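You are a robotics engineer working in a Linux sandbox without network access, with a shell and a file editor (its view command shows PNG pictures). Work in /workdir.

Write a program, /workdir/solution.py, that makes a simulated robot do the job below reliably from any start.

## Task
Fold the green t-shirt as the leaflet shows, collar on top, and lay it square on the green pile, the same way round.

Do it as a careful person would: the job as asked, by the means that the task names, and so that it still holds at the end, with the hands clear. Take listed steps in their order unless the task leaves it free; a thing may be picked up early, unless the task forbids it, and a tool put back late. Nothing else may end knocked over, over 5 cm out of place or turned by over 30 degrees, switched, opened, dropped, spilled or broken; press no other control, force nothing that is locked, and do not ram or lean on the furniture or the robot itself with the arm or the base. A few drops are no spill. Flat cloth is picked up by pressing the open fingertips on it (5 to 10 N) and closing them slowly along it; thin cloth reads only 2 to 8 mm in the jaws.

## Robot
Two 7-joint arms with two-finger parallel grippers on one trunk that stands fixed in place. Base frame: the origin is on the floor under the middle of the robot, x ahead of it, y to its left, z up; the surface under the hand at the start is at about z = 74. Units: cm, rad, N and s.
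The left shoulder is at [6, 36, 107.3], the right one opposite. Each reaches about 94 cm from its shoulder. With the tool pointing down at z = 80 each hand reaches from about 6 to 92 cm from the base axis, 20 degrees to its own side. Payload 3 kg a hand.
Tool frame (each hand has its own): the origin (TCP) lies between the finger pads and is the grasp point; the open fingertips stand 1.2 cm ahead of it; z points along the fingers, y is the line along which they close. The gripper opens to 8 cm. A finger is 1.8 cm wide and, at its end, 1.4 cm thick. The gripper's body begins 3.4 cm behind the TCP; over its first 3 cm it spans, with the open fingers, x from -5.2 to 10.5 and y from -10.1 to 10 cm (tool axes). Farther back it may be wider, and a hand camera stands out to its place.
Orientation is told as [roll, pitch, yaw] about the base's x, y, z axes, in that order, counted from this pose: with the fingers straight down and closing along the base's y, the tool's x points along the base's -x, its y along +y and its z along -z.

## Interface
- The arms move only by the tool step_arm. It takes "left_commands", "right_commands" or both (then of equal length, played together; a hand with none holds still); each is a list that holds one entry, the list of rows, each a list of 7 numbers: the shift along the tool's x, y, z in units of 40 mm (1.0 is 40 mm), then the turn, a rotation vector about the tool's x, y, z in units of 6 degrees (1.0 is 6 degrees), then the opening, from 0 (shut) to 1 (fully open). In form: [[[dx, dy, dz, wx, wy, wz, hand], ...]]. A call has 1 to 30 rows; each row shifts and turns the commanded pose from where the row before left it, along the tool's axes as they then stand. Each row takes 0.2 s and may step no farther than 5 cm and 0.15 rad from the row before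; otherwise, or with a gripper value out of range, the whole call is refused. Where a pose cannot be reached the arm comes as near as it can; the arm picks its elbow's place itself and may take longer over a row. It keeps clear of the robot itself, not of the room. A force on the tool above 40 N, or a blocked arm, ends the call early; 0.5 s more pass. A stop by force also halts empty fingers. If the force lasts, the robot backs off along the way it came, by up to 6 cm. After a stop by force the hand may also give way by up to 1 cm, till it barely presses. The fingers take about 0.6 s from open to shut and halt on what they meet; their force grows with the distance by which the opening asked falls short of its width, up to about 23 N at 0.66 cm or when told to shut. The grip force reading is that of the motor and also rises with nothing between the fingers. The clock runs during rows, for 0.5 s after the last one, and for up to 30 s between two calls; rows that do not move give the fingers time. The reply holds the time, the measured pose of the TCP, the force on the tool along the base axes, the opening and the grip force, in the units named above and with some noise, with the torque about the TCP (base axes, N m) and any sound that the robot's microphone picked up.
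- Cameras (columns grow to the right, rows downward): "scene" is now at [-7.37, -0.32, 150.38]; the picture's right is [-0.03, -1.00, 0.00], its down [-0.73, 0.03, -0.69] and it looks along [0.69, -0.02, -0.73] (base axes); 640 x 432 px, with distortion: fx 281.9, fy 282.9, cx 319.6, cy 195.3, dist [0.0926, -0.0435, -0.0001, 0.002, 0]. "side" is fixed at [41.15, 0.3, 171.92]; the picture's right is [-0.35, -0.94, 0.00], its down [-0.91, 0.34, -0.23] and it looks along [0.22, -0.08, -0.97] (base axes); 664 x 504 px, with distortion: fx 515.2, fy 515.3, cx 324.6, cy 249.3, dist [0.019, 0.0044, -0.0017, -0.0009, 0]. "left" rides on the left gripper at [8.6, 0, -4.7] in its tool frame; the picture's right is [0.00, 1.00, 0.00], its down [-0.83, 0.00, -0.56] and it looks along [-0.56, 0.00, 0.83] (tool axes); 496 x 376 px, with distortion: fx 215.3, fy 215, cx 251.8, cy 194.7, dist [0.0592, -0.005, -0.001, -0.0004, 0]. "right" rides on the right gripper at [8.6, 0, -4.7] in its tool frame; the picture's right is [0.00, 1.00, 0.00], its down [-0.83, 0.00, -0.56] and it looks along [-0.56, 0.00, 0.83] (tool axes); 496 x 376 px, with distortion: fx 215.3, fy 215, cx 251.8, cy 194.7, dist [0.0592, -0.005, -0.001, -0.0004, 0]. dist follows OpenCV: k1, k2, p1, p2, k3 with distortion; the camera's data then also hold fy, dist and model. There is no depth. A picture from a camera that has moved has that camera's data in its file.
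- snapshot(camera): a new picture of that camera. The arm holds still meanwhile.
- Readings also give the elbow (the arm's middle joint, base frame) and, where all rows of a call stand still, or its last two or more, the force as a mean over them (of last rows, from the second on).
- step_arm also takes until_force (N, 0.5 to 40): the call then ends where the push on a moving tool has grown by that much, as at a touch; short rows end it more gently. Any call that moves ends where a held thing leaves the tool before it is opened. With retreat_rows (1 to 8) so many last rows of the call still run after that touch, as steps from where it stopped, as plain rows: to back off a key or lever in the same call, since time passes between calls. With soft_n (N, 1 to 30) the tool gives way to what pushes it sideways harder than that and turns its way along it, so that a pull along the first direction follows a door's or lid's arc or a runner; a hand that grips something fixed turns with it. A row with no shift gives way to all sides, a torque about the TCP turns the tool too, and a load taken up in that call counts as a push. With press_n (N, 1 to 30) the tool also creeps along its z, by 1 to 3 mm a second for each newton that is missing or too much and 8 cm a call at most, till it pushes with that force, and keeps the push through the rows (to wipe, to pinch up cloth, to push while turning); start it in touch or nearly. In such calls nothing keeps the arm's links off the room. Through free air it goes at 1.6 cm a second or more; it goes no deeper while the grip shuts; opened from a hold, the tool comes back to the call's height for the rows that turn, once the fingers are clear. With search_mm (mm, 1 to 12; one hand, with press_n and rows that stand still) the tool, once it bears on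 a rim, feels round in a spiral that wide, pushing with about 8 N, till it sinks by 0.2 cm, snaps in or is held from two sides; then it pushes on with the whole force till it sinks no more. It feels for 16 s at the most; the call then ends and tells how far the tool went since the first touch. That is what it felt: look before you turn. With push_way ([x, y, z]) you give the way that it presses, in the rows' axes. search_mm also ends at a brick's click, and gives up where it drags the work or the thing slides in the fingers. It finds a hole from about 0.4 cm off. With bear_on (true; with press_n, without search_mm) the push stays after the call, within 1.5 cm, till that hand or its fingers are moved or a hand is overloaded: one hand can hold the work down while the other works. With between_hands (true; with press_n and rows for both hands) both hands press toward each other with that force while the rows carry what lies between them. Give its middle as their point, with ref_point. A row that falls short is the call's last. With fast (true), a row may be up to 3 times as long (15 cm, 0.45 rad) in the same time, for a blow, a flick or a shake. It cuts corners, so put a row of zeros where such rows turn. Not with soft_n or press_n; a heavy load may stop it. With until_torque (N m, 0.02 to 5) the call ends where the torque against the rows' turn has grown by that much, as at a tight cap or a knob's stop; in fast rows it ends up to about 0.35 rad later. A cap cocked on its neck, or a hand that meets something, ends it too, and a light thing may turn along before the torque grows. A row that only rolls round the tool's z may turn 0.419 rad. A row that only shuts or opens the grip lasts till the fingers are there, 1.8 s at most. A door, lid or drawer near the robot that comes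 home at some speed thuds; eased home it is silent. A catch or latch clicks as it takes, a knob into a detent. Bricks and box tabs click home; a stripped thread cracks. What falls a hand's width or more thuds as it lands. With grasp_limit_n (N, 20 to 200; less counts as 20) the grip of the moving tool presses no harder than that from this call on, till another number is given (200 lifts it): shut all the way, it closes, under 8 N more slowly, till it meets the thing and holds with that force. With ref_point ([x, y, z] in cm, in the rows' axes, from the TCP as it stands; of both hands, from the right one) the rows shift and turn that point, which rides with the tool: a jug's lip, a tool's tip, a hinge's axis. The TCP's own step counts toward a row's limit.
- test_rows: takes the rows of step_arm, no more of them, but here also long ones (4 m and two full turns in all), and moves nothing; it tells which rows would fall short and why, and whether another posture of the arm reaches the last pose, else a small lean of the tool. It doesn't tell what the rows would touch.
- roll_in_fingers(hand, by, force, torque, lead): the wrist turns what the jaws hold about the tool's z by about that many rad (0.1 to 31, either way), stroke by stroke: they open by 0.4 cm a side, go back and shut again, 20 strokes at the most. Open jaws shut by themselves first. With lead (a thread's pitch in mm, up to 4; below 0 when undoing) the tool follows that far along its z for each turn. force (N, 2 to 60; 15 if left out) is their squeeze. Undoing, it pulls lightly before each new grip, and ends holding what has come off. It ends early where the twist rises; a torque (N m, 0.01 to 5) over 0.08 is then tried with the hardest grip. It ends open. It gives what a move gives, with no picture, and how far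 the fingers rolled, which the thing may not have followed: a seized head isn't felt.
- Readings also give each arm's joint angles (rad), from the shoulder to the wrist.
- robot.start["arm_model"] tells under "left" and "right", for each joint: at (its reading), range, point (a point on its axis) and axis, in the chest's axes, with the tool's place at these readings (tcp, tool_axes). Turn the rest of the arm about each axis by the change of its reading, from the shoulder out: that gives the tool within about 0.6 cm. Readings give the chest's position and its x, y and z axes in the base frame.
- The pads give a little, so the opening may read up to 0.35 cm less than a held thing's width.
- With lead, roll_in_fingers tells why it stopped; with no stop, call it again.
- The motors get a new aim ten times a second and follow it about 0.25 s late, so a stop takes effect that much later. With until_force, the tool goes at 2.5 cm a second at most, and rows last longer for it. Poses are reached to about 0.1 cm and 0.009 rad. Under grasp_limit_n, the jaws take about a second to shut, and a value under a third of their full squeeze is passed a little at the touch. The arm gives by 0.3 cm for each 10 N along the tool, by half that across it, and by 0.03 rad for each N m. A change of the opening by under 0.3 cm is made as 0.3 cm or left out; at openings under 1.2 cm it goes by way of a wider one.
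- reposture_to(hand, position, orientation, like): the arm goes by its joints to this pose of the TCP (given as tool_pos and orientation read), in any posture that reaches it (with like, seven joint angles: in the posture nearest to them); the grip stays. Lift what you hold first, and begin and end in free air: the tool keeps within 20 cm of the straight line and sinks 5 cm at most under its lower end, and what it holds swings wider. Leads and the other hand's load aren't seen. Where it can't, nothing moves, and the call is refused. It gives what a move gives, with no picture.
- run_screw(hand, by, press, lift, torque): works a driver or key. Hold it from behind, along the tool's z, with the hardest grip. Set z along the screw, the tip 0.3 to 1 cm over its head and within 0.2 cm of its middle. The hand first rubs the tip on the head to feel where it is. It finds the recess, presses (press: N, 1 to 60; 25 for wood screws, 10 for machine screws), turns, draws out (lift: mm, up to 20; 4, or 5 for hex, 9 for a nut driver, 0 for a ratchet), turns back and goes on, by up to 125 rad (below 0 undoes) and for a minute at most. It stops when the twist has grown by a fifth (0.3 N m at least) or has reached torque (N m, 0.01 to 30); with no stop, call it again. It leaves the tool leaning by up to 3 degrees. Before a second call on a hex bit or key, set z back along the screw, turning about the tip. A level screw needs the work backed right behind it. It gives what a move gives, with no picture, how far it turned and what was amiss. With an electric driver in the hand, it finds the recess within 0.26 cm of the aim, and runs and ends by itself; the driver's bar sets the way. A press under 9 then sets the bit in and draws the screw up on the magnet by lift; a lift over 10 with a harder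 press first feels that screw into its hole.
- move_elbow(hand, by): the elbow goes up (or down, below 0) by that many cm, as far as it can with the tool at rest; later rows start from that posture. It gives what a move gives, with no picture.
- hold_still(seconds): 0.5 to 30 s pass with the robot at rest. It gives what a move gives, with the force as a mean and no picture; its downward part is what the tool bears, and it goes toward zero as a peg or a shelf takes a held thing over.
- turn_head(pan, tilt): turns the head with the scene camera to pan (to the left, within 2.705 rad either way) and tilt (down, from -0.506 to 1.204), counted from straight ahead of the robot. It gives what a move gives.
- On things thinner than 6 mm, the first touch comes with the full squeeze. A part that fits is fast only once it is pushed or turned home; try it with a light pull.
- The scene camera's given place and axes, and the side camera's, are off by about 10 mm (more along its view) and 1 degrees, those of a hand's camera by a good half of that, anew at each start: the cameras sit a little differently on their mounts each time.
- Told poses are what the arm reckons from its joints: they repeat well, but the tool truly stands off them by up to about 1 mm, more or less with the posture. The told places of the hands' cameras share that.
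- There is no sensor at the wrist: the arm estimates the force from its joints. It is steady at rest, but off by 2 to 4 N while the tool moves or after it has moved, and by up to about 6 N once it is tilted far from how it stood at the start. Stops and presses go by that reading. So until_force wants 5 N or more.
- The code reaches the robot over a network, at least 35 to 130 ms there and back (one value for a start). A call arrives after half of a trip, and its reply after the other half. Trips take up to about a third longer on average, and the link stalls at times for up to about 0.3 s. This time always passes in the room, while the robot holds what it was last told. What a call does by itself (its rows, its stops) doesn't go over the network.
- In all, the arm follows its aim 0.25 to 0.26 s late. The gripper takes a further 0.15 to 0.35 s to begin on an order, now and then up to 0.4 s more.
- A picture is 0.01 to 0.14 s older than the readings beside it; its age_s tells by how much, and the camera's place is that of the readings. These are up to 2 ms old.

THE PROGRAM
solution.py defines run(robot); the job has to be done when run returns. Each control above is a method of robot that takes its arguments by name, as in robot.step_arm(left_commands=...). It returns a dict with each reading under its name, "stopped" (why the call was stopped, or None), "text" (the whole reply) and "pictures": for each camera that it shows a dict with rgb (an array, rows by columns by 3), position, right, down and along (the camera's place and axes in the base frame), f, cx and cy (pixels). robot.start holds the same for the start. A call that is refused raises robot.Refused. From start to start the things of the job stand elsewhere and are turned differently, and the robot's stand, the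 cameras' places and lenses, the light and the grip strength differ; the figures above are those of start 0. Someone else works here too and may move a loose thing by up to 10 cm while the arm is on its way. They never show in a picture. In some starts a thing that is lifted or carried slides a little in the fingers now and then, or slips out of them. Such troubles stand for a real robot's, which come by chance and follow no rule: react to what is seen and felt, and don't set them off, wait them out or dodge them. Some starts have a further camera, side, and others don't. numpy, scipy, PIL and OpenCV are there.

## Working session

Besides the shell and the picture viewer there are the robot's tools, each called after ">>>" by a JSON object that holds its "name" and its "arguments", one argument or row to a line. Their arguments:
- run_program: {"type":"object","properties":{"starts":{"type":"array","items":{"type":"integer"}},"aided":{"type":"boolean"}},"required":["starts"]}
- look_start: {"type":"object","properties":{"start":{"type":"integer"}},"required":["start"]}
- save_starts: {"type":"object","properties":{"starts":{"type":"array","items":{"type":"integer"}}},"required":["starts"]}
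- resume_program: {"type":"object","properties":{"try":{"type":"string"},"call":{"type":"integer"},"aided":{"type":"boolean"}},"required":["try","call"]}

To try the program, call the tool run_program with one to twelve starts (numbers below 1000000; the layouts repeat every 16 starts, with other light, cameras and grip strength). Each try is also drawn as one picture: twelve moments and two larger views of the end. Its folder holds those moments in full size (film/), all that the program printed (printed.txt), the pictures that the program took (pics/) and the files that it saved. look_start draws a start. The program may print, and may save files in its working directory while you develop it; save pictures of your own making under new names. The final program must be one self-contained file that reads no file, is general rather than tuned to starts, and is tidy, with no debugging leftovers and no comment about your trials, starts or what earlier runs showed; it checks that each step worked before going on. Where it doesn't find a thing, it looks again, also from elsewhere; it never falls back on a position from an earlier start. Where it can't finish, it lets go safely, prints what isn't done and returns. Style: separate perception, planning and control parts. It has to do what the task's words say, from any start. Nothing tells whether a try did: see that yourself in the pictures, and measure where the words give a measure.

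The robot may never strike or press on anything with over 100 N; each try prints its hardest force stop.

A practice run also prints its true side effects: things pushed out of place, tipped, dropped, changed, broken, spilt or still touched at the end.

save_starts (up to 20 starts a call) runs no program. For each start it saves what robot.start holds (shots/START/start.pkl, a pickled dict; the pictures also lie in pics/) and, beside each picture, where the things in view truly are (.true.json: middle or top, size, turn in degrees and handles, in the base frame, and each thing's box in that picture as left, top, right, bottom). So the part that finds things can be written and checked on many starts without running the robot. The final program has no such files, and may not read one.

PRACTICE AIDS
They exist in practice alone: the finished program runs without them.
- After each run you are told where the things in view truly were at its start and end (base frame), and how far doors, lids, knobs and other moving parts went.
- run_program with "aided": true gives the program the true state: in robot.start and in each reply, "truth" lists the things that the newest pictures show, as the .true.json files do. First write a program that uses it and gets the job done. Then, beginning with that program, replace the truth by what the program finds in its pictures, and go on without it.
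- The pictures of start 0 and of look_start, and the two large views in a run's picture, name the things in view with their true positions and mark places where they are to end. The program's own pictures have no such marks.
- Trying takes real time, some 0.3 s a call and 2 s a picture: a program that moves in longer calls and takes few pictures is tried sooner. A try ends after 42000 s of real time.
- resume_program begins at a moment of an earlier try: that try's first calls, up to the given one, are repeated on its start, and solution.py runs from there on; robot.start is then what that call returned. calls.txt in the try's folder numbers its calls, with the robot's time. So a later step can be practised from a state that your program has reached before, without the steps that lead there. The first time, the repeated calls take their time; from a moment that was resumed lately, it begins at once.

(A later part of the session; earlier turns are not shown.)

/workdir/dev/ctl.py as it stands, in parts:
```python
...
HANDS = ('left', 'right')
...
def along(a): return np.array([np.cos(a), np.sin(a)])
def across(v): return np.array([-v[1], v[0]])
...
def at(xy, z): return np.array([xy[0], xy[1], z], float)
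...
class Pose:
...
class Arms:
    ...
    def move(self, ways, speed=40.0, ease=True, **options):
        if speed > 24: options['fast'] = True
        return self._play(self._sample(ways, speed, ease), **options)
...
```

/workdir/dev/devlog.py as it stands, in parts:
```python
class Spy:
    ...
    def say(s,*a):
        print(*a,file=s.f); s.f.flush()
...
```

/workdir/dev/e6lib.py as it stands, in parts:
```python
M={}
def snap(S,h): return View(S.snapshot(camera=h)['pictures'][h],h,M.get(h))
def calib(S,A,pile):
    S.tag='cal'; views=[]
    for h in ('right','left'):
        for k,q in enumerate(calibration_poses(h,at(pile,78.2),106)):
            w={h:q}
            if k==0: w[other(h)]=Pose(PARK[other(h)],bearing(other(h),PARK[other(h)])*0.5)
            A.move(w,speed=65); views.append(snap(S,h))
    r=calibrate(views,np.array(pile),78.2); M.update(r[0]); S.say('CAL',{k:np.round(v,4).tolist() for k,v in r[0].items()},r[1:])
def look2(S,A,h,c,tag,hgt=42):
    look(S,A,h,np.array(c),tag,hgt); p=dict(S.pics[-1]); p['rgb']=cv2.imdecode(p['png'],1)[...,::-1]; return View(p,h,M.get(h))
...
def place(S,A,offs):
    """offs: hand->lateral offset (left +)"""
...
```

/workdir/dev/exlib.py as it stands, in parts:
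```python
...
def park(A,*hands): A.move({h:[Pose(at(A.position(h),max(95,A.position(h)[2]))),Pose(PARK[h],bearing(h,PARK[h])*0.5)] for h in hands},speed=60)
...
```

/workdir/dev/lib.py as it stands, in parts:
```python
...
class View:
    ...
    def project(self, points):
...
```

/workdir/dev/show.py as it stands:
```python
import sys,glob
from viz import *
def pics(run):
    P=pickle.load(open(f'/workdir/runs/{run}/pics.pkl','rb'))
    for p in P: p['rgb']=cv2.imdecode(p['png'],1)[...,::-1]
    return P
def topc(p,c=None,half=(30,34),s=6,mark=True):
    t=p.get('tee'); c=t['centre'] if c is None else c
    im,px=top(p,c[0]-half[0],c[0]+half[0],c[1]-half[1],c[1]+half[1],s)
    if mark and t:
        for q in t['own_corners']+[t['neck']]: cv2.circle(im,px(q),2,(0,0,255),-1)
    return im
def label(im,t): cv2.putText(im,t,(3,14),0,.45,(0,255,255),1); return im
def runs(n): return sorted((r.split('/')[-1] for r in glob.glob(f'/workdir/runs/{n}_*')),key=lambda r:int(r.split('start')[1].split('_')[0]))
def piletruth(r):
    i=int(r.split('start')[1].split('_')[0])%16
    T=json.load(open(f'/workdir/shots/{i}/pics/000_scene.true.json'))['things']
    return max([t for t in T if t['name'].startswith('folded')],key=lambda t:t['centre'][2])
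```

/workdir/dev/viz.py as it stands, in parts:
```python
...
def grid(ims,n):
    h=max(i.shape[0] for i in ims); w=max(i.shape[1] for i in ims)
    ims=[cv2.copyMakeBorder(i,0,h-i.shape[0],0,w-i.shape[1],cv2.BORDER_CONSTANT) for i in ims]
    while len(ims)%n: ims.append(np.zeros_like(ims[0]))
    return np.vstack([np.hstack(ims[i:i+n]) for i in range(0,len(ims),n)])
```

```bash
cd /workdir/dev; cat > e10.py <<'E'
def piles(S): return sorted([t for t in S.truth if t['name'].startswith('folded')],key=lambda t:-t['centre'][2])
def body(S,A):
    t=piles(S)[0]; c=np.array(t['centre'][:2]); a=np.radians(t['yaw']+90)
    S.tag='survey'; park(A,*HANDS); snap(S,'scene')
    M.clear(); calib(S,A,c)
    def show(tag):
        look2(S,A,'right',np.array(piles(S)[0]['centre'][:2]) if tag!='aside' else c+way*22,tag,36); S.say('PILE',tag,[(t['centre'],t['yaw']) for t in piles(S)])
        t=piles(S)[0]; return np.array(t['centre'][:2]),np.radians(t['yaw']+90)
    c,a=show('home'); home=c
    if c[1]<-22: return
    def push(c,a,side,move,lean,z):
        n=across(along(a))*side; yaw=a+np.pi/2; l=-n*lean
        p=c+n*(9.45+0.9+1.2*np.sin(lean))
        A.move({'right':[Pose(at(p+n*2.5,88),yaw,1,l),Pose(at(p+n*2.5,z+2),lean=l)]},speed=45)
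        A.move({'right':[Pose(at(p+n*2.5,z),lean=l),Pose(at(p,z),lean=l),Pose(at(p+move,z),lean=l)]},speed=10)
        A.move({'right':[Pose(at(p+move+n*2,z+0.5),lean=l),Pose(at(p+move+n*3,90),lean=l)]},speed=24)
    way=along(a+np.clip(-a,-0.3,0.3)-np.pi/2); S.say('want',c+way*22)
    push(c,a,1,way*22,0,76.0); c,a=show('aside')
    push(c,a,-1,home-c,0.45,76.3); c=home; way=way*0; show('aside')
E
cat ctl.py per.py per2.py devlog.py exlib.py e6lib.py e10.py > ../solution.py
```

```text
(no output)
```

>>> {"name": "run_program", "arguments": {
  "starts": [1,2,3,4,7,10,11,14,21,29,31,25],
  "aided": true
}}

```text
start 1: the program ran to its end; ended at 44 s after 30 calls; force stops 1, the hardest at 40 N; side effects: spare tees was pushed out of place; picture: runs/011_start1/film.png
truly, at the start (base frame, cm): green t-shirt middle [70.0, 15.3, 76.8], its own corners (two of the hem, then the upper outer ends) [[70.2, 8.8, 74.2], [77.7, 14.1, 74.2], [79.3, 17.9, 74.1], [63.5, 8.6, 74.1]], the middle of its top edge [68.9, 25.5, 74.2], 21% lying open; folded green t-shirt middle [66.6, -20.5, 77.1], turned -93.0 degrees; folded green t-shirt middle [67.6, -21.7, 75.0], turned -95.0 degrees
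truly, at the end (base frame, cm): green t-shirt middle [70.0, 15.3, 76.8], its own corners (two of the hem, then the upper outer ends) [[70.2, 8.8, 74.2], [77.7, 14.1, 74.2], [79.3, 17.9, 74.1], [63.5, 8.6, 74.1]], the middle of its top edge [68.9, 25.5, 74.2], 21% lying open; folded green t-shirt middle [66.7, -23.4, 77.1], turned -95.0 degrees; folded green t-shirt middle [67.7, -28.6, 75.0], turned -95.0 degrees

start 2: the program ran to its end; ended at 46 s after 30 calls; force stops 2, the hardest at 40 N; side effects: spare tees was pushed out of place; picture: runs/011_start2/film.png
truly, at the start (base frame, cm): green t-shirt middle [52.1, 21.4, 76.8], its own corners (two of the hem, then the upper outer ends) [[49.1, 15.6, 74.2], [58.3, 16.7, 74.2], [61.5, 19.2, 74.1], [43.2, 18.7, 74.1]], the middle of its top edge [56.0, 30.8, 74.2], 20% lying open; folded green t-shirt middle [42.7, -4.1, 77.1], turned -84.0 degrees; folded green t-shirt middle [44.1, -4.4, 75.0], turned -87.0 degrees
truly, at the end (base frame, cm): green t-shirt middle [52.1, 21.4, 76.8], its own corners (two of the hem, then the upper outer ends) [[49.1, 15.6, 74.2], [58.3, 16.7, 74.2], [61.5, 19.2, 74.1], [43.2, 18.7, 74.1]], the middle of its top edge [56.0, 30.8, 74.2], 20% lying open; folded green t-shirt middle [42.5, -14.2, 77.1], turned -85.0 degrees; folded green t-shirt middle [44.1, -14.0, 75.0], turned -85.0 degrees

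start 3: the program ran to its end; ended at 44 s after 30 calls; force stops 2, the hardest at 40 N; side effects: spare tees was pushed out of place; picture: runs/011_start3/film.png
truly, at the start (base frame, cm): green t-shirt middle [68.4, 25.9, 76.8], its own corners (two of the hem, then the upper outer ends) [[64.9, 20.3, 74.2], [74.1, 20.6, 74.2], [77.6, 22.7, 74.1], [59.3, 24.0, 74.1]], the middle of its top edge [73.2, 34.8, 74.2], 21% lying open; folded green t-shirt middle [59.6, -4.9, 77.1], turned -107.0 degrees; folded green t-shirt middle [60.2, -5.9, 75.0], turned -110.0 degrees; t-shirt leaflet middle [91.8, 11.0, 87.3], turned -80.0 degrees
truly, at the end (base frame, cm): green t-shirt middle [68.4, 25.9, 76.8], its own corners (two of the hem, then the upper outer ends) [[64.9, 20.3, 74.2], [74.1, 20.6, 74.2], [77.6, 22.7, 74.1], [59.3, 24.0, 74.1]], the middle of its top edge [73.2, 34.8, 74.2], 21% lying open; folded green t-shirt middle [59.4, -14.9, 77.1], turned -108.0 degrees; folded green t-shirt middle [60.2, -16.0, 75.0], turned -110.0 degrees; t-shirt leaflet middle [91.8, 11.0, 87.3], turned -80.0 degrees

start 4: the program ran to its end; ended at 44 s after 30 calls; force stops 1, the hardest at 40 N; side effects: none; picture: runs/011_start4/film.png
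truly, at the start (base frame, cm): green t-shirt middle [59.9, 23.0, 76.8], its own corners (two of the hem, then the upper outer ends) [[59.0, 16.5, 74.2], [67.3, 20.5, 74.2], [69.5, 23.9, 74.1], [52.4, 17.5, 74.1]], the middle of its top edge [60.6, 33.1, 74.2], 20% lying open; folded green t-shirt middle [47.4, -2.2, 77.1], turned -108.0 degrees; folded green t-shirt middle [48.0, -3.2, 75.0], turned -110.0 degrees
truly, at the end (base frame, cm): green t-shirt middle [59.9, 23.0, 76.8], its own corners (two of the hem, then the upper outer ends) [[59.0, 16.5, 74.2], [67.3, 20.5, 74.2], [69.5, 23.9, 74.1], [52.4, 17.5, 74.1]], the middle of its top edge [60.6, 33.1, 74.2], 20% lying open; folded green t-shirt middle [47.5, -5.6, 77.1], turned -110.0 degrees; folded green t-shirt middle [48.1, -8.0, 75.0], turned -109.0 degrees; t-shirt leaflet middle [80.4, 8.7, 87.3], turned -96.0 degrees

start 7: the program ran to its end; ended at 47 s after 30 calls; force stops 2, the hardest at 40 N; side effects: spare tees was pushed out of place; picture: runs/011_start7/film.png
truly, at the start (base frame, cm): green t-shirt middle [58.2, 27.1, 76.8], its own corners (two of the hem, then the upper outer ends) [[54.3, 21.8, 74.2], [63.5, 21.5, 74.2], [67.1, 23.4, 74.1], [48.9, 25.8, 74.1]], the middle of its top edge [63.5, 35.8, 74.2], 20% lying open; folded green t-shirt middle [50.5, -7.4, 77.1], turned -76.0 degrees; folded green t-shirt middle [51.9, -7.3, 75.0], turned -79.0 degrees
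truly, at the end (base frame, cm): green t-shirt middle [58.2, 27.1, 76.8], its own corners (two of the hem, then the upper outer ends) [[54.3, 21.8, 74.2], [63.5, 21.5, 74.2], [67.1, 23.4, 74.1], [48.9, 25.8, 74.1]], the middle of its top edge [63.5, 35.8, 74.2], 20% lying open; folded green t-shirt middle [50.5, -14.1, 77.1], turned -77.0 degrees; folded green t-shirt middle [51.9, -15.1, 75.0], turned -77.0 degrees

start 10: the program ran to its end; ended at 45 s after 30 calls; force stops 2, the hardest at 40 N; side effects: spare tees was pushed out of place; picture: runs/011_start10/film.png
truly, at the start (base frame, cm): green t-shirt middle [68.8, 15.4, 76.8], its own corners (two of the hem, then the upper outer ends) [[68.1, 8.9, 74.2], [76.3, 13.1, 74.2], [78.4, 16.5, 74.1], [61.4, 9.7, 74.1]], the middle of its top edge [69.3, 25.5, 74.2], 20% lying open; folded green t-shirt middle [53.8, -17.2, 77.1], turned -75.0 degrees; folded green t-shirt middle [55.1, -17.0, 75.0], turned -78.0 degrees
truly, at the end (base frame, cm): green t-shirt middle [68.8, 15.4, 76.8], its own corners (two of the hem, then the upper outer ends) [[68.1, 8.9, 74.2], [76.3, 13.1, 74.2], [78.4, 16.5, 74.1], [61.4, 9.7, 74.1]], the middle of its top edge [69.3, 25.5, 74.2], 20% lying open; folded green t-shirt middle [54.3, -32.9, 77.1], turned -76.0 degrees; folded green t-shirt middle [55.8, -32.4, 75.0], turned -76.0 degrees

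start 11: the program ran to its end; ended at 46 s after 30 calls; force stops 1, the hardest at 40 N; side effects: spare tees was pushed out of place; picture: runs/011_start11/film.png
truly, at the start (base frame, cm): green t-shirt middle [42.3, 25.7, 76.8], its own corners (two of the hem, then the upper outer ends) [[39.9, 19.6, 74.2], [48.9, 21.6, 74.2], [51.9, 24.3, 74.1], [33.7, 22.1, 74.1]], the middle of its top edge [45.3, 35.4, 74.2], 20% lying open; folded green t-shirt middle [36.9, -5.8, 77.1], turned -106.0 degrees; folded green t-shirt middle [37.6, -6.9, 75.0], turned -109.0 degrees; t-shirt leaflet middle [74.8, 20.5, 87.3], turned -81.0 degrees
truly, at the end (base frame, cm): green t-shirt middle [42.3, 25.7, 76.8], its own corners (two of the hem, then the upper outer ends) [[39.9, 19.6, 74.2], [48.9, 21.6, 74.2], [51.9, 24.3, 74.1], [33.7, 22.1, 74.1]], the middle of its top edge [45.3, 35.4, 74.2], 20% lying open; folded green t-shirt middle [37.4, -9.3, 77.1], turned -108.0 degrees; folded green t-shirt middle [38.1, -12.8, 75.0], turned -108.0 degrees

start 14: the program ran to its end; ended at 47 s after 30 calls; force stops 1, the hardest at 40 N; side effects: spare tees was pushed out of place; picture: runs/011_start14/film.png
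truly, at the start (base frame, cm): green t-shirt middle [65.9, 28.3, 76.8], its own corners (two of the hem, then the upper outer ends) [[64.9, 21.8, 74.2], [73.2, 25.7, 74.2], [75.5, 29.1, 74.1], [58.3, 22.9, 74.1]], the middle of its top edge [66.7, 38.4, 74.2], 21% lying open; folded green t-shirt middle [59.5, -1.1, 77.1], turned -57.0 degrees; folded green t-shirt middle [60.7, -1.5, 75.0], turned -59.0 degrees
truly, at the end (base frame, cm): green t-shirt middle [65.9, 28.3, 76.8], its own corners (two of the hem, then the upper outer ends) [[64.9, 21.8, 74.2], [73.2, 25.7, 74.2], [75.5, 29.1, 74.1], [58.3, 22.9, 74.1]], the middle of its top edge [66.7, 38.4, 74.2], 21% lying open; folded green t-shirt middle [58.2, -5.3, 77.1], turned -57.0 degrees; folded green t-shirt middle [63.6, -12.2, 75.0], turned -55.0 degrees

start 21: the program ran to its end; ended at 30 s after 20 calls; force stops 0; side effects: none; picture: runs/011_start21/film.png
truly, at the start (base frame, cm): green t-shirt middle [44.9, 14.8, 76.8], its own corners (two of the hem, then the upper outer ends) [[44.8, 8.3, 74.2], [52.5, 13.2, 74.2], [54.4, 16.8, 74.1], [38.1, 8.5, 74.1]], the middle of its top edge [44.5, 25.0, 74.2], 21% lying open; folded green t-shirt middle [35.5, -25.5, 77.1], turned -83.0 degrees; folded green t-shirt middle [36.9, -25.8, 75.0], turned -86.0 degrees
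truly, at the end (base frame, cm): green t-shirt middle [44.9, 14.8, 76.8], its own corners (two of the hem, then the upper outer ends) [[44.8, 8.3, 74.2], [52.5, 13.2, 74.2], [54.4, 16.8, 74.1], [38.1, 8.5, 74.1]], the middle of its top edge [44.5, 25.0, 74.2], 21% lying open; folded green t-shirt middle [35.5, -25.5, 77.1], turned -83.0 degrees; folded green t-shirt middle [36.9, -25.8, 75.0], turned -86.0 degrees

start 29: the program ran to its end; ended at 26 s after 20 calls; force stops 0; side effects: none; picture: runs/011_start29/film.png
truly, at the start (base frame, cm): green t-shirt middle [46.5, -10.2, 76.8], its own corners (two of the hem, then the upper outer ends) [[46.8, -16.7, 74.2], [54.2, -11.2, 74.2], [55.8, -7.5, 74.1], [40.1, -17.0, 74.1]], the middle of its top edge [45.3, -0.1, 74.2], 20% lying open; t-shirt leaflet middle [71.8, -23.1, 87.3], turned -92.0 degrees; folded green t-shirt middle [42.4, -44.5, 77.1], turned -89.0 degrees; folded green t-shirt middle [43.5, -45.3, 75.0], turned -92.0 degrees
truly, at the end (base frame, cm): green t-shirt middle [46.5, -10.2, 76.8], its own corners (two of the hem, then the upper outer ends) [[46.8, -16.7, 74.2], [54.2, -11.2, 74.2], [55.8, -7.5, 74.1], [40.1, -17.0, 74.1]], the middle of its top edge [45.3, -0.1, 74.2], 20% lying open; folded green t-shirt middle [42.4, -44.5, 77.1], turned -89.0 degrees; folded green t-shirt middle [43.5, -45.3, 75.0], turned -92.0 degrees; t-shirt leaflet middle [71.8, -23.1, 87.3], turned -92.0 degrees

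start 31: the program ran to its end; ended at 23 s after 20 calls; force stops 0; side effects: none; picture: runs/011_start31/film.png
truly, at the start (base frame, cm): green t-shirt middle [59.3, -17.2, 76.8], its own corners (two of the hem, then the upper outer ends) [[56.7, -23.2, 74.2], [65.7, -21.6, 74.2], [68.8, -19.0, 74.1], [50.6, -20.4, 74.1]], the middle of its top edge [62.8, -7.6, 74.2], 20% lying open; folded green t-shirt middle [53.7, -43.9, 77.1], turned -108.0 degrees; folded green t-shirt middle [54.3, -44.9, 75.0], turned -110.0 degrees
truly, at the end (base frame, cm): green t-shirt middle [59.3, -17.2, 76.8], its own corners (two of the hem, then the upper outer ends) [[56.7, -23.2, 74.2], [65.7, -21.6, 74.2], [68.8, -19.0, 74.1], [50.6, -20.4, 74.1]], the middle of its top edge [62.8, -7.6, 74.2], 20% lying open; folded green t-shirt middle [53.7, -43.9, 77.1], turned -108.0 degrees; folded green t-shirt middle [54.3, -44.9, 75.0], turned -110.0 degrees

start 25: the program ran to its end; ended at 22 s after 20 calls; force stops 0; side effects: none; picture: runs/011_start25/film.png
truly, at the start (base frame, cm): green t-shirt middle [53.7, 4.2, 76.8], its own corners (two of the hem, then the upper outer ends) [[52.0, -2.1, 74.2], [60.7, 0.9, 74.2], [63.4, 3.9, 74.1], [45.5, -0.3, 74.1]], the middle of its top edge [55.6, 14.2, 74.2], 20% lying open; folded green t-shirt middle [48.3, -39.0, 77.1], turned -108.0 degrees; folded green t-shirt middle [48.9, -39.9, 75.0], turned -111.0 degrees
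truly, at the end (base frame, cm): green t-shirt middle [53.7, 4.2, 76.8], its own corners (two of the hem, then the upper outer ends) [[52.0, -2.1, 74.2], [60.7, 0.9, 74.2], [63.4, 3.9, 74.1], [45.5, -0.3, 74.1]], the middle of its top edge [55.6, 14.2, 74.2], 20% lying open; folded green t-shirt middle [48.3, -39.0, 77.1], turned -108.0 degrees; folded green t-shirt middle [48.9, -39.9, 75.0], turned -111.0 degrees
```

```bash
cd /workdir/dev; for s in 1 2 14 10; do echo == $s; grep -v "^        T\|snap\|\[cal\]" ../runs/011_start$s/log.txt | sed 's/np.float64//g' | cut -c1-260; done; grep -h "TEXT" ../runs/011*/log.txt | cut -c1-200; grep -A3 CAL ../runs/011*/log.txt | grep "'right', " | sed 's/np.float64//g'|cut -c1-250
```

```text
== 1
#1 6s clk1.9 [survey]  L[34.9, 55.0, 108.0] F[-0.3, -0.4, 0.9] w8.02 R[34.9, -55.0, 108.0] F[0.3, -0.4, -0.3] w8.02
CAL {'left': [-0.2113, 0.1273, -0.8812, -0.0088, -0.0013, 0.014], 'right': [0.8625, 0.7457, 1.114, 0.0013, -0.0026, -0.0064]} (array([[ 64.78676668, -23.05895792],
       [ 60.77738144, -16.4682235 ],
       [ 59.67353803, -22.94503145]]), (77.75949712706131), (0.897898988186052), ['right', 'right', 'right', 'right', 'left', 'left', 'left', 'left'])
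#19 86s clk25.4 [home]  L[34.9, 55.0, 108.1] F[0.5, -0.2, 0.6] w8.02 R[63.7, -21.3, 103.0] F[-0.4, -1.4, 0.3] w8.02
PILE home [([66.6, -20.5, 77.1], -93.0), ([67.6, -21.7, 75.0], -95.0)]
want [ 66.6 -42.5]
#21 92s clk27.4 [home]  R[67.2, -7.7, 78.0] F[0.1, -0.3, 0.9] w8.02
#22 111s clk31.8 [home]  R[67.0, -32.1, 76.0] F[0.1, -1.1, -1.3] w8.02
#23 116s clk33.4 [home]  R[67.2, -29.1, 90.0] F[-0.8, -2.2, -2.4] w8.02
#24 122s clk35.3 [aside]  R[63.6, -42.2, 103.0] F[-0.6, 0.2, -1.6] w8.02
PILE aside [([66.1, -42.4, 77.1], -96.0), ([67.3, -42.9, 75.0], -96.0)]
#26 131s clk37.6 [aside]  R[64.6, -55.8, 78.3] F[0.3, -0.4, 0.4] w8.02
#27 140s clk39.6 [aside]  R[65.1, -47.1, 76.5] F[-0.2, -1.6, -1.3] w8.02 STOP stopped in row 8 (right hand): the force on the tool passed its limit at 40 N (the reading
#28 149s clk41.6 [aside]  R[65.1, -34.4, 90.0] F[1.1, -2.2, -1.6] w8.02
#29 158s clk44.3 [aside]  R[63.7, -21.4, 103.1] F[-0.2, 0.6, -1.1] w8.02
PILE aside [([66.7, -23.4, 77.1], -95.0), ([67.7, -28.6, 75.0], -95.0)]
== 2
#1 6s clk2.6 [survey]  L[34.9, 55.0, 108.0] F[1.7, -0.7, 0.6] w8.0 R[35.1, -55.0, 108.0] F[0.8, 0.4, 1.9] w8.0
CAL {'left': [0.1244, -0.4385, -0.8563, 0.0035, -0.001, 0.0073], 'right': [0.5616, -0.2334, 0.6941, 0.0091, -0.0024, -0.0027]} (array([[41.25917429, -6.97348968],
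       [36.25975043, -0.9144596 ],
       [36.2389108 , -7.43135595]]), (77.64685181274491), (1.1303752263702136), ['right', 'right', 'right', 'right', 'left', 'left', 'left'])
#19 88s clk27.8 [home]  L[35.1, 54.9, 108.0] F[1.1, 0.3, -0.2] w8.0 R[40.4, -6.1, 103.0] F[0.1, -0.9, 0.6] w8.0
PILE home [([42.7, -4.1, 77.1], -84.0), ([44.1, -4.4, 75.0], -87.0)]
want [ 42.7 -26.1]
#21 96s clk29.9 [home]  R[41.4, 8.7, 78.1] F[-0.1, -0.2, 0.8] w8.0
#22 115s clk34.2 [home]  R[41.6, -15.7, 76.1] F[0.4, -0.6, 0.0] w8.0
#23 121s clk36.0 [home]  R[41.3, -12.7, 90.0] F[-0.1, 0.3, 1.0] w8.0
#24 126s clk37.8 [aside]  R[39.8, -26.8, 103.1] F[0.9, -0.3, -0.2] w8.0
PILE aside [([42.8, -25.9, 77.1], -86.0), ([44.4, -25.5, 75.0], -87.0)]
#26 134s clk40.2 [aside]  R[43.7, -39.2, 78.3] F[0.6, 1.2, -0.3] w8.0
#27 143s clk42.5 [aside]  R[43.6, -29.4, 76.6] F[0.1, 1.2, -1.1] w8.0 STOP stopped in row 9 (right hand): the force on the tool passed its limit at 40 N (the reading
#28 148s clk43.7 [aside]  R[43.7, -24.9, 76.7] F[0.5, 1.3, -1.2] w8.0 STOP stopped in row 3 (right hand): the force on the tool passed its limit at 40 N (the reading
#29 153s clk45.8 [aside]  R[40.4, -6.2, 103.1] F[1.2, -0.3, 0.0] w8.0
PILE aside [([42.5, -14.2, 77.1], -85.0), ([44.1, -14.0, 75.0], -85.0)]
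== 14
#1 6s clk2.6 [survey]  L[35.0, 55.0, 108.0] F[1.3, 2.2, -1.1] w8.01 R[35.1, -55.0, 108.0] F[1.1, 1.4, 0.6] w8.01
CAL {'left': [-0.1927, 0.4782, -0.842, -0.0011, 0.0154, 0.0002], 'right': [0.628, 0.1329, -1.7696, 0.0002, 0.0023, -0.0034]} (array([[59.51127673, -4.31739167],
       [52.421105  , -1.33500752],
       [55.38284375, -7.11122707]]), (78.1919253769347), (1.1458703468820708), ['right', 'right', 'right', 'right', 'left', 'left', 'left'])
#19 82s clk27.1 [home]  L[35.0, 55.1, 108.0] F[-0.3, 1.3, 0.3] w8.01 R[57.0, -2.8, 103.1] F[1.5, 0.9, 1.3] w8.01
PILE home [([59.5, -1.1, 77.1], -57.0), ([60.7, -1.5, 75.0], -59.0)]
want [ 65.49432777 -22.26761759]
#21 91s clk30.2 [home]  R[52.5, 9.7, 78.0] F[0.6, -0.1, 0.6] w8.01
#22 112s clk34.5 [home]  R[59.9, -13.6, 76.0] F[0.5, 1.4, 1.0] w8.01
#23 116s clk36.1 [home]  R[58.2, -11.0, 89.9] F[0.9, 0.5, 0.7] w8.01
#24 123s clk38.2 [aside]  R[62.6, -22.9, 103.0] F[-0.4, 0.5, 0.0] w8.01
PILE aside [([66.2, -21.7, 77.1], -59.0), ([67.4, -21.3, 75.0], -60.0)]
#26 131s clk40.7 [aside]  R[73.2, -33.1, 78.3] F[1.0, 1.0, 1.0] w8.01
#27 137s clk42.7 [aside]  R[70.4, -26.3, 76.5] F[0.7, 2.0, 0.2] w8.01 STOP stopped in row 7 (right hand): the force on the tool passed its limit at 40 N (the reading
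#28 146s clk44.6 [aside]  R[66.6, -13.1, 90.0] F[0.0, -0.3, 0.3] w8.01
#29 151s clk46.8 [aside]  R[57.0, -2.8, 103.1] F[-0.6, 0.2, -0.2] w8.01
PILE aside [([58.2, -5.3, 77.1], -57.0), ([63.6, -12.2, 75.0], -55.0)]
== 10
#1 5s clk1.9 [survey]  L[34.9, 55.0, 108.0] F[1.1, 0.3, 0.7] w8.0 R[35.0, -55.0, 108.0] F[1.4, 0.7, 1.5] w8.0
CAL {'left': [0.2731, 0.2267, 1.183, 0.0005, 0.0023, 0.0068], 'right': [0.205, 0.0158, -0.9194, 0.0008, -0.0037, -0.0001]} (array([[ 52.93707341, -20.24212778],
       [ 47.17540427, -15.11633977],
       [ 48.11260082, -21.58967267]]), (78.20837698226038), (1.0983117839469512), ['right', 'right', 'left', 'left', 'left', 'left'])
#19 82s clk27.3 [home]  L[35.0, 55.0, 108.0] F[0.7, 0.1, 0.0] w8.0 R[51.0, -18.4, 103.0] F[1.5, 0.3, -0.1] w8.0
PILE home [([53.8, -17.2, 77.1], -75.0), ([55.1, -17.0, 75.0], -78.0)]
want [ 53.8 -39.2]
#21 91s clk29.3 [home]  R[50.4, -4.8, 78.1] F[0.3, -0.4, 1.9] w8.0
#22 111s clk33.6 [home]  R[51.1, -29.2, 76.0] F[1.2, 0.2, 1.0] w8.0
#23 116s clk35.2 [home]  R[50.4, -26.2, 90.0] F[1.2, -0.5, 0.6] w8.0
#24 123s clk37.4 [aside]  R[50.8, -39.0, 103.0] F[1.5, 1.7, 0.2] w8.0
PILE aside [([54.7, -38.8, 77.1], -77.0), ([56.3, -37.9, 75.0], -78.0)]
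#26 131s clk39.8 [aside]  R[57.7, -51.8, 78.3] F[0.4, -0.2, 2.8] w8.0
#27 137s clk41.5 [aside]  R[57.1, -47.0, 76.4] F[0.7, -0.4, 1.9] w8.0 STOP stopped in row 6 (right hand): the force on the tool passed its limit at 40 N (the reading
#28 140s clk42.6 [aside]  R[57.1, -43.3, 76.7] F[0.4, -0.4, 1.0] w8.0 STOP stopped in row 3 (right hand): the force on the tool passed its limit at 40 N (the reading
#29 145s clk44.8 [aside]  R[51.0, -18.3, 103.0] F[1.4, -0.9, 1.3] w8.0
PILE aside [([54.3, -32.9, 77.1], -76.0), ([55.8, -32.4, 75.0], -76.0)]
      TEXT ['left hand out of reach, approached as far as the arm can: row 4 (row 4: the arm would meet the other arm; short by 2.3 cm and 0.052 rad)']
../runs/011_start1/log.txt-       [ 59.67353803, -22.94503145]]), (77.75949712706131), (0.897898988186052), ['right', 'right', 'right', 'right', 'left', 'left', 'left', 'left'])
../runs/011_start10/log.txt-       [ 48.11260082, -21.58967267]]), (78.20837698226038), (1.0983117839469512), ['right', 'right', 'left', 'left', 'left', 'left'])
../runs/011_start11/log.txt-       [29.5209629 , -6.67391886]]), (77.2801266875401), (0.9637964000151279), ['right', 'left', 'left', 'left', 'left'])
../runs/011_start14/log.txt-       [55.38284375, -7.11122707]]), (78.1919253769347), (1.1458703468820708), ['right', 'right', 'right', 'right', 'left', 'left', 'left'])
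../runs/011_start2/log.txt-       [36.2389108 , -7.43135595]]), (77.64685181274491), (1.1303752263702136), ['right', 'right', 'right', 'right', 'left', 'left', 'left'])
../runs/011_start21/log.txt-       [ 29.07602263, -29.03320853]]), (77.6402249760364), (0.9569136128891204), ['right', 'right', 'right', 'left', 'left', 'left', 'left'])
../runs/011_start25/log.txt-       [ 40.73272682, -39.69119883]]), (77.84419630666267), (0.6556165911910552), ['right', 'right', 'left', 'left', 'left'])
../runs/011_start29/log.txt-       [ 35.77195358, -47.42614029]]), (77.79868072959648), (1.256719012510131), ['right', 'right', 'right', 'right', 'left', 'left', 'left', 'left'])
../runs/011_start3/log.txt-       [52.21994534, -5.54518127]]), (77.76643193579874), (0.8001849001549558), ['right', 'right', 'left', 'left'])
../runs/011_start31/log.txt-       [ 46.38875135, -44.54716664]]), (77.66484959616906), (0.6051866669418975), ['right', 'right', 'right', 'left', 'left', 'left', 'left'])
../runs/011_start4/log.txt-       [40.23168255, -2.81827616]]), (78.11224283322608), (1.0888701164157262), ['right', 'right', 'right', 'right', 'left', 'left', 'left'])
../runs/011_start7/log.txt-       [ 44.61389262, -11.73594913]]), (77.4461362874632), (1.2708403028328248), ['right', 'right', 'right', 'right', 'left', 'left', 'left'])
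```

View /workdir/runs/011_start2/film.png

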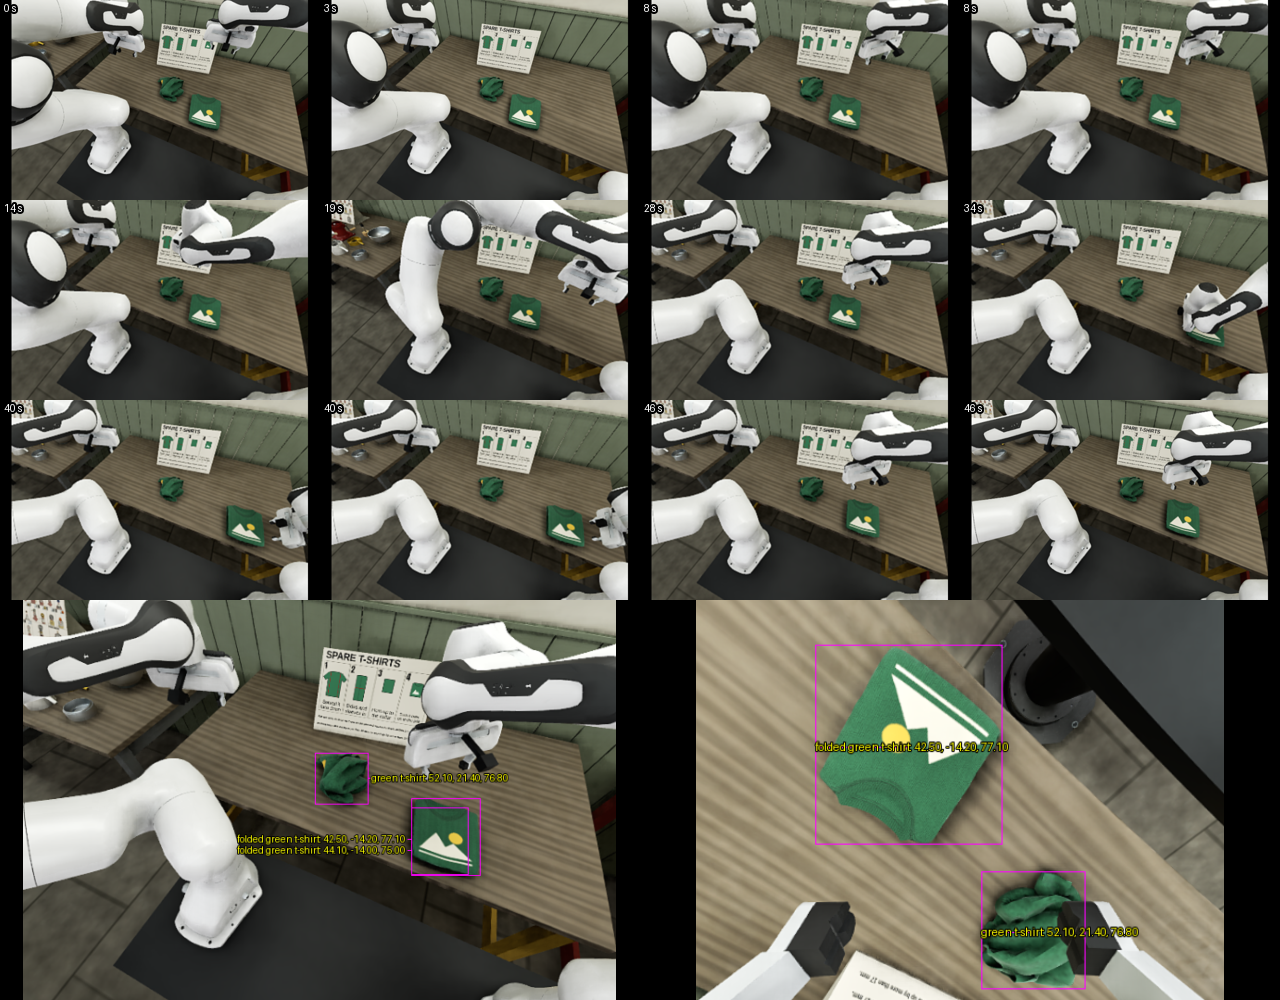

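```bash
cd /workdir/dev
cat > t.py <<'E'
from show import *
ims=[];im2=[];im3=[]
for r in runs('004'):
    P=pics(r)
    for p in P:
        if p['tag']=='rope1': ims.append(label(topc(p,half=(14,34),s=5),r))
        if p['tag']=='rope2': im2.append(label(topc(p,half=(14,34),s=5),r))
        if p['tag']=='stretch': 
            from viz import project
            c=project(p,np.mean([p['reading'][h+'_tool_pos'] for h in('left','right')],0)).astype(int)
            im3.append(label(np.ascontiguousarray(cv2.resize(p['rgb'][max(0,c[1]-30):c[1]+170,max(0,c[0]-170):c[0]+170,::-1],None,fx=1,fy=1)),r))
cv2.imwrite('/tmp/a.png',grid(ims+im2,4)); cv2.imwrite('/tmp/b.png',grid(im3,4))
E
python3 t.py
```

```text
(no output)
```

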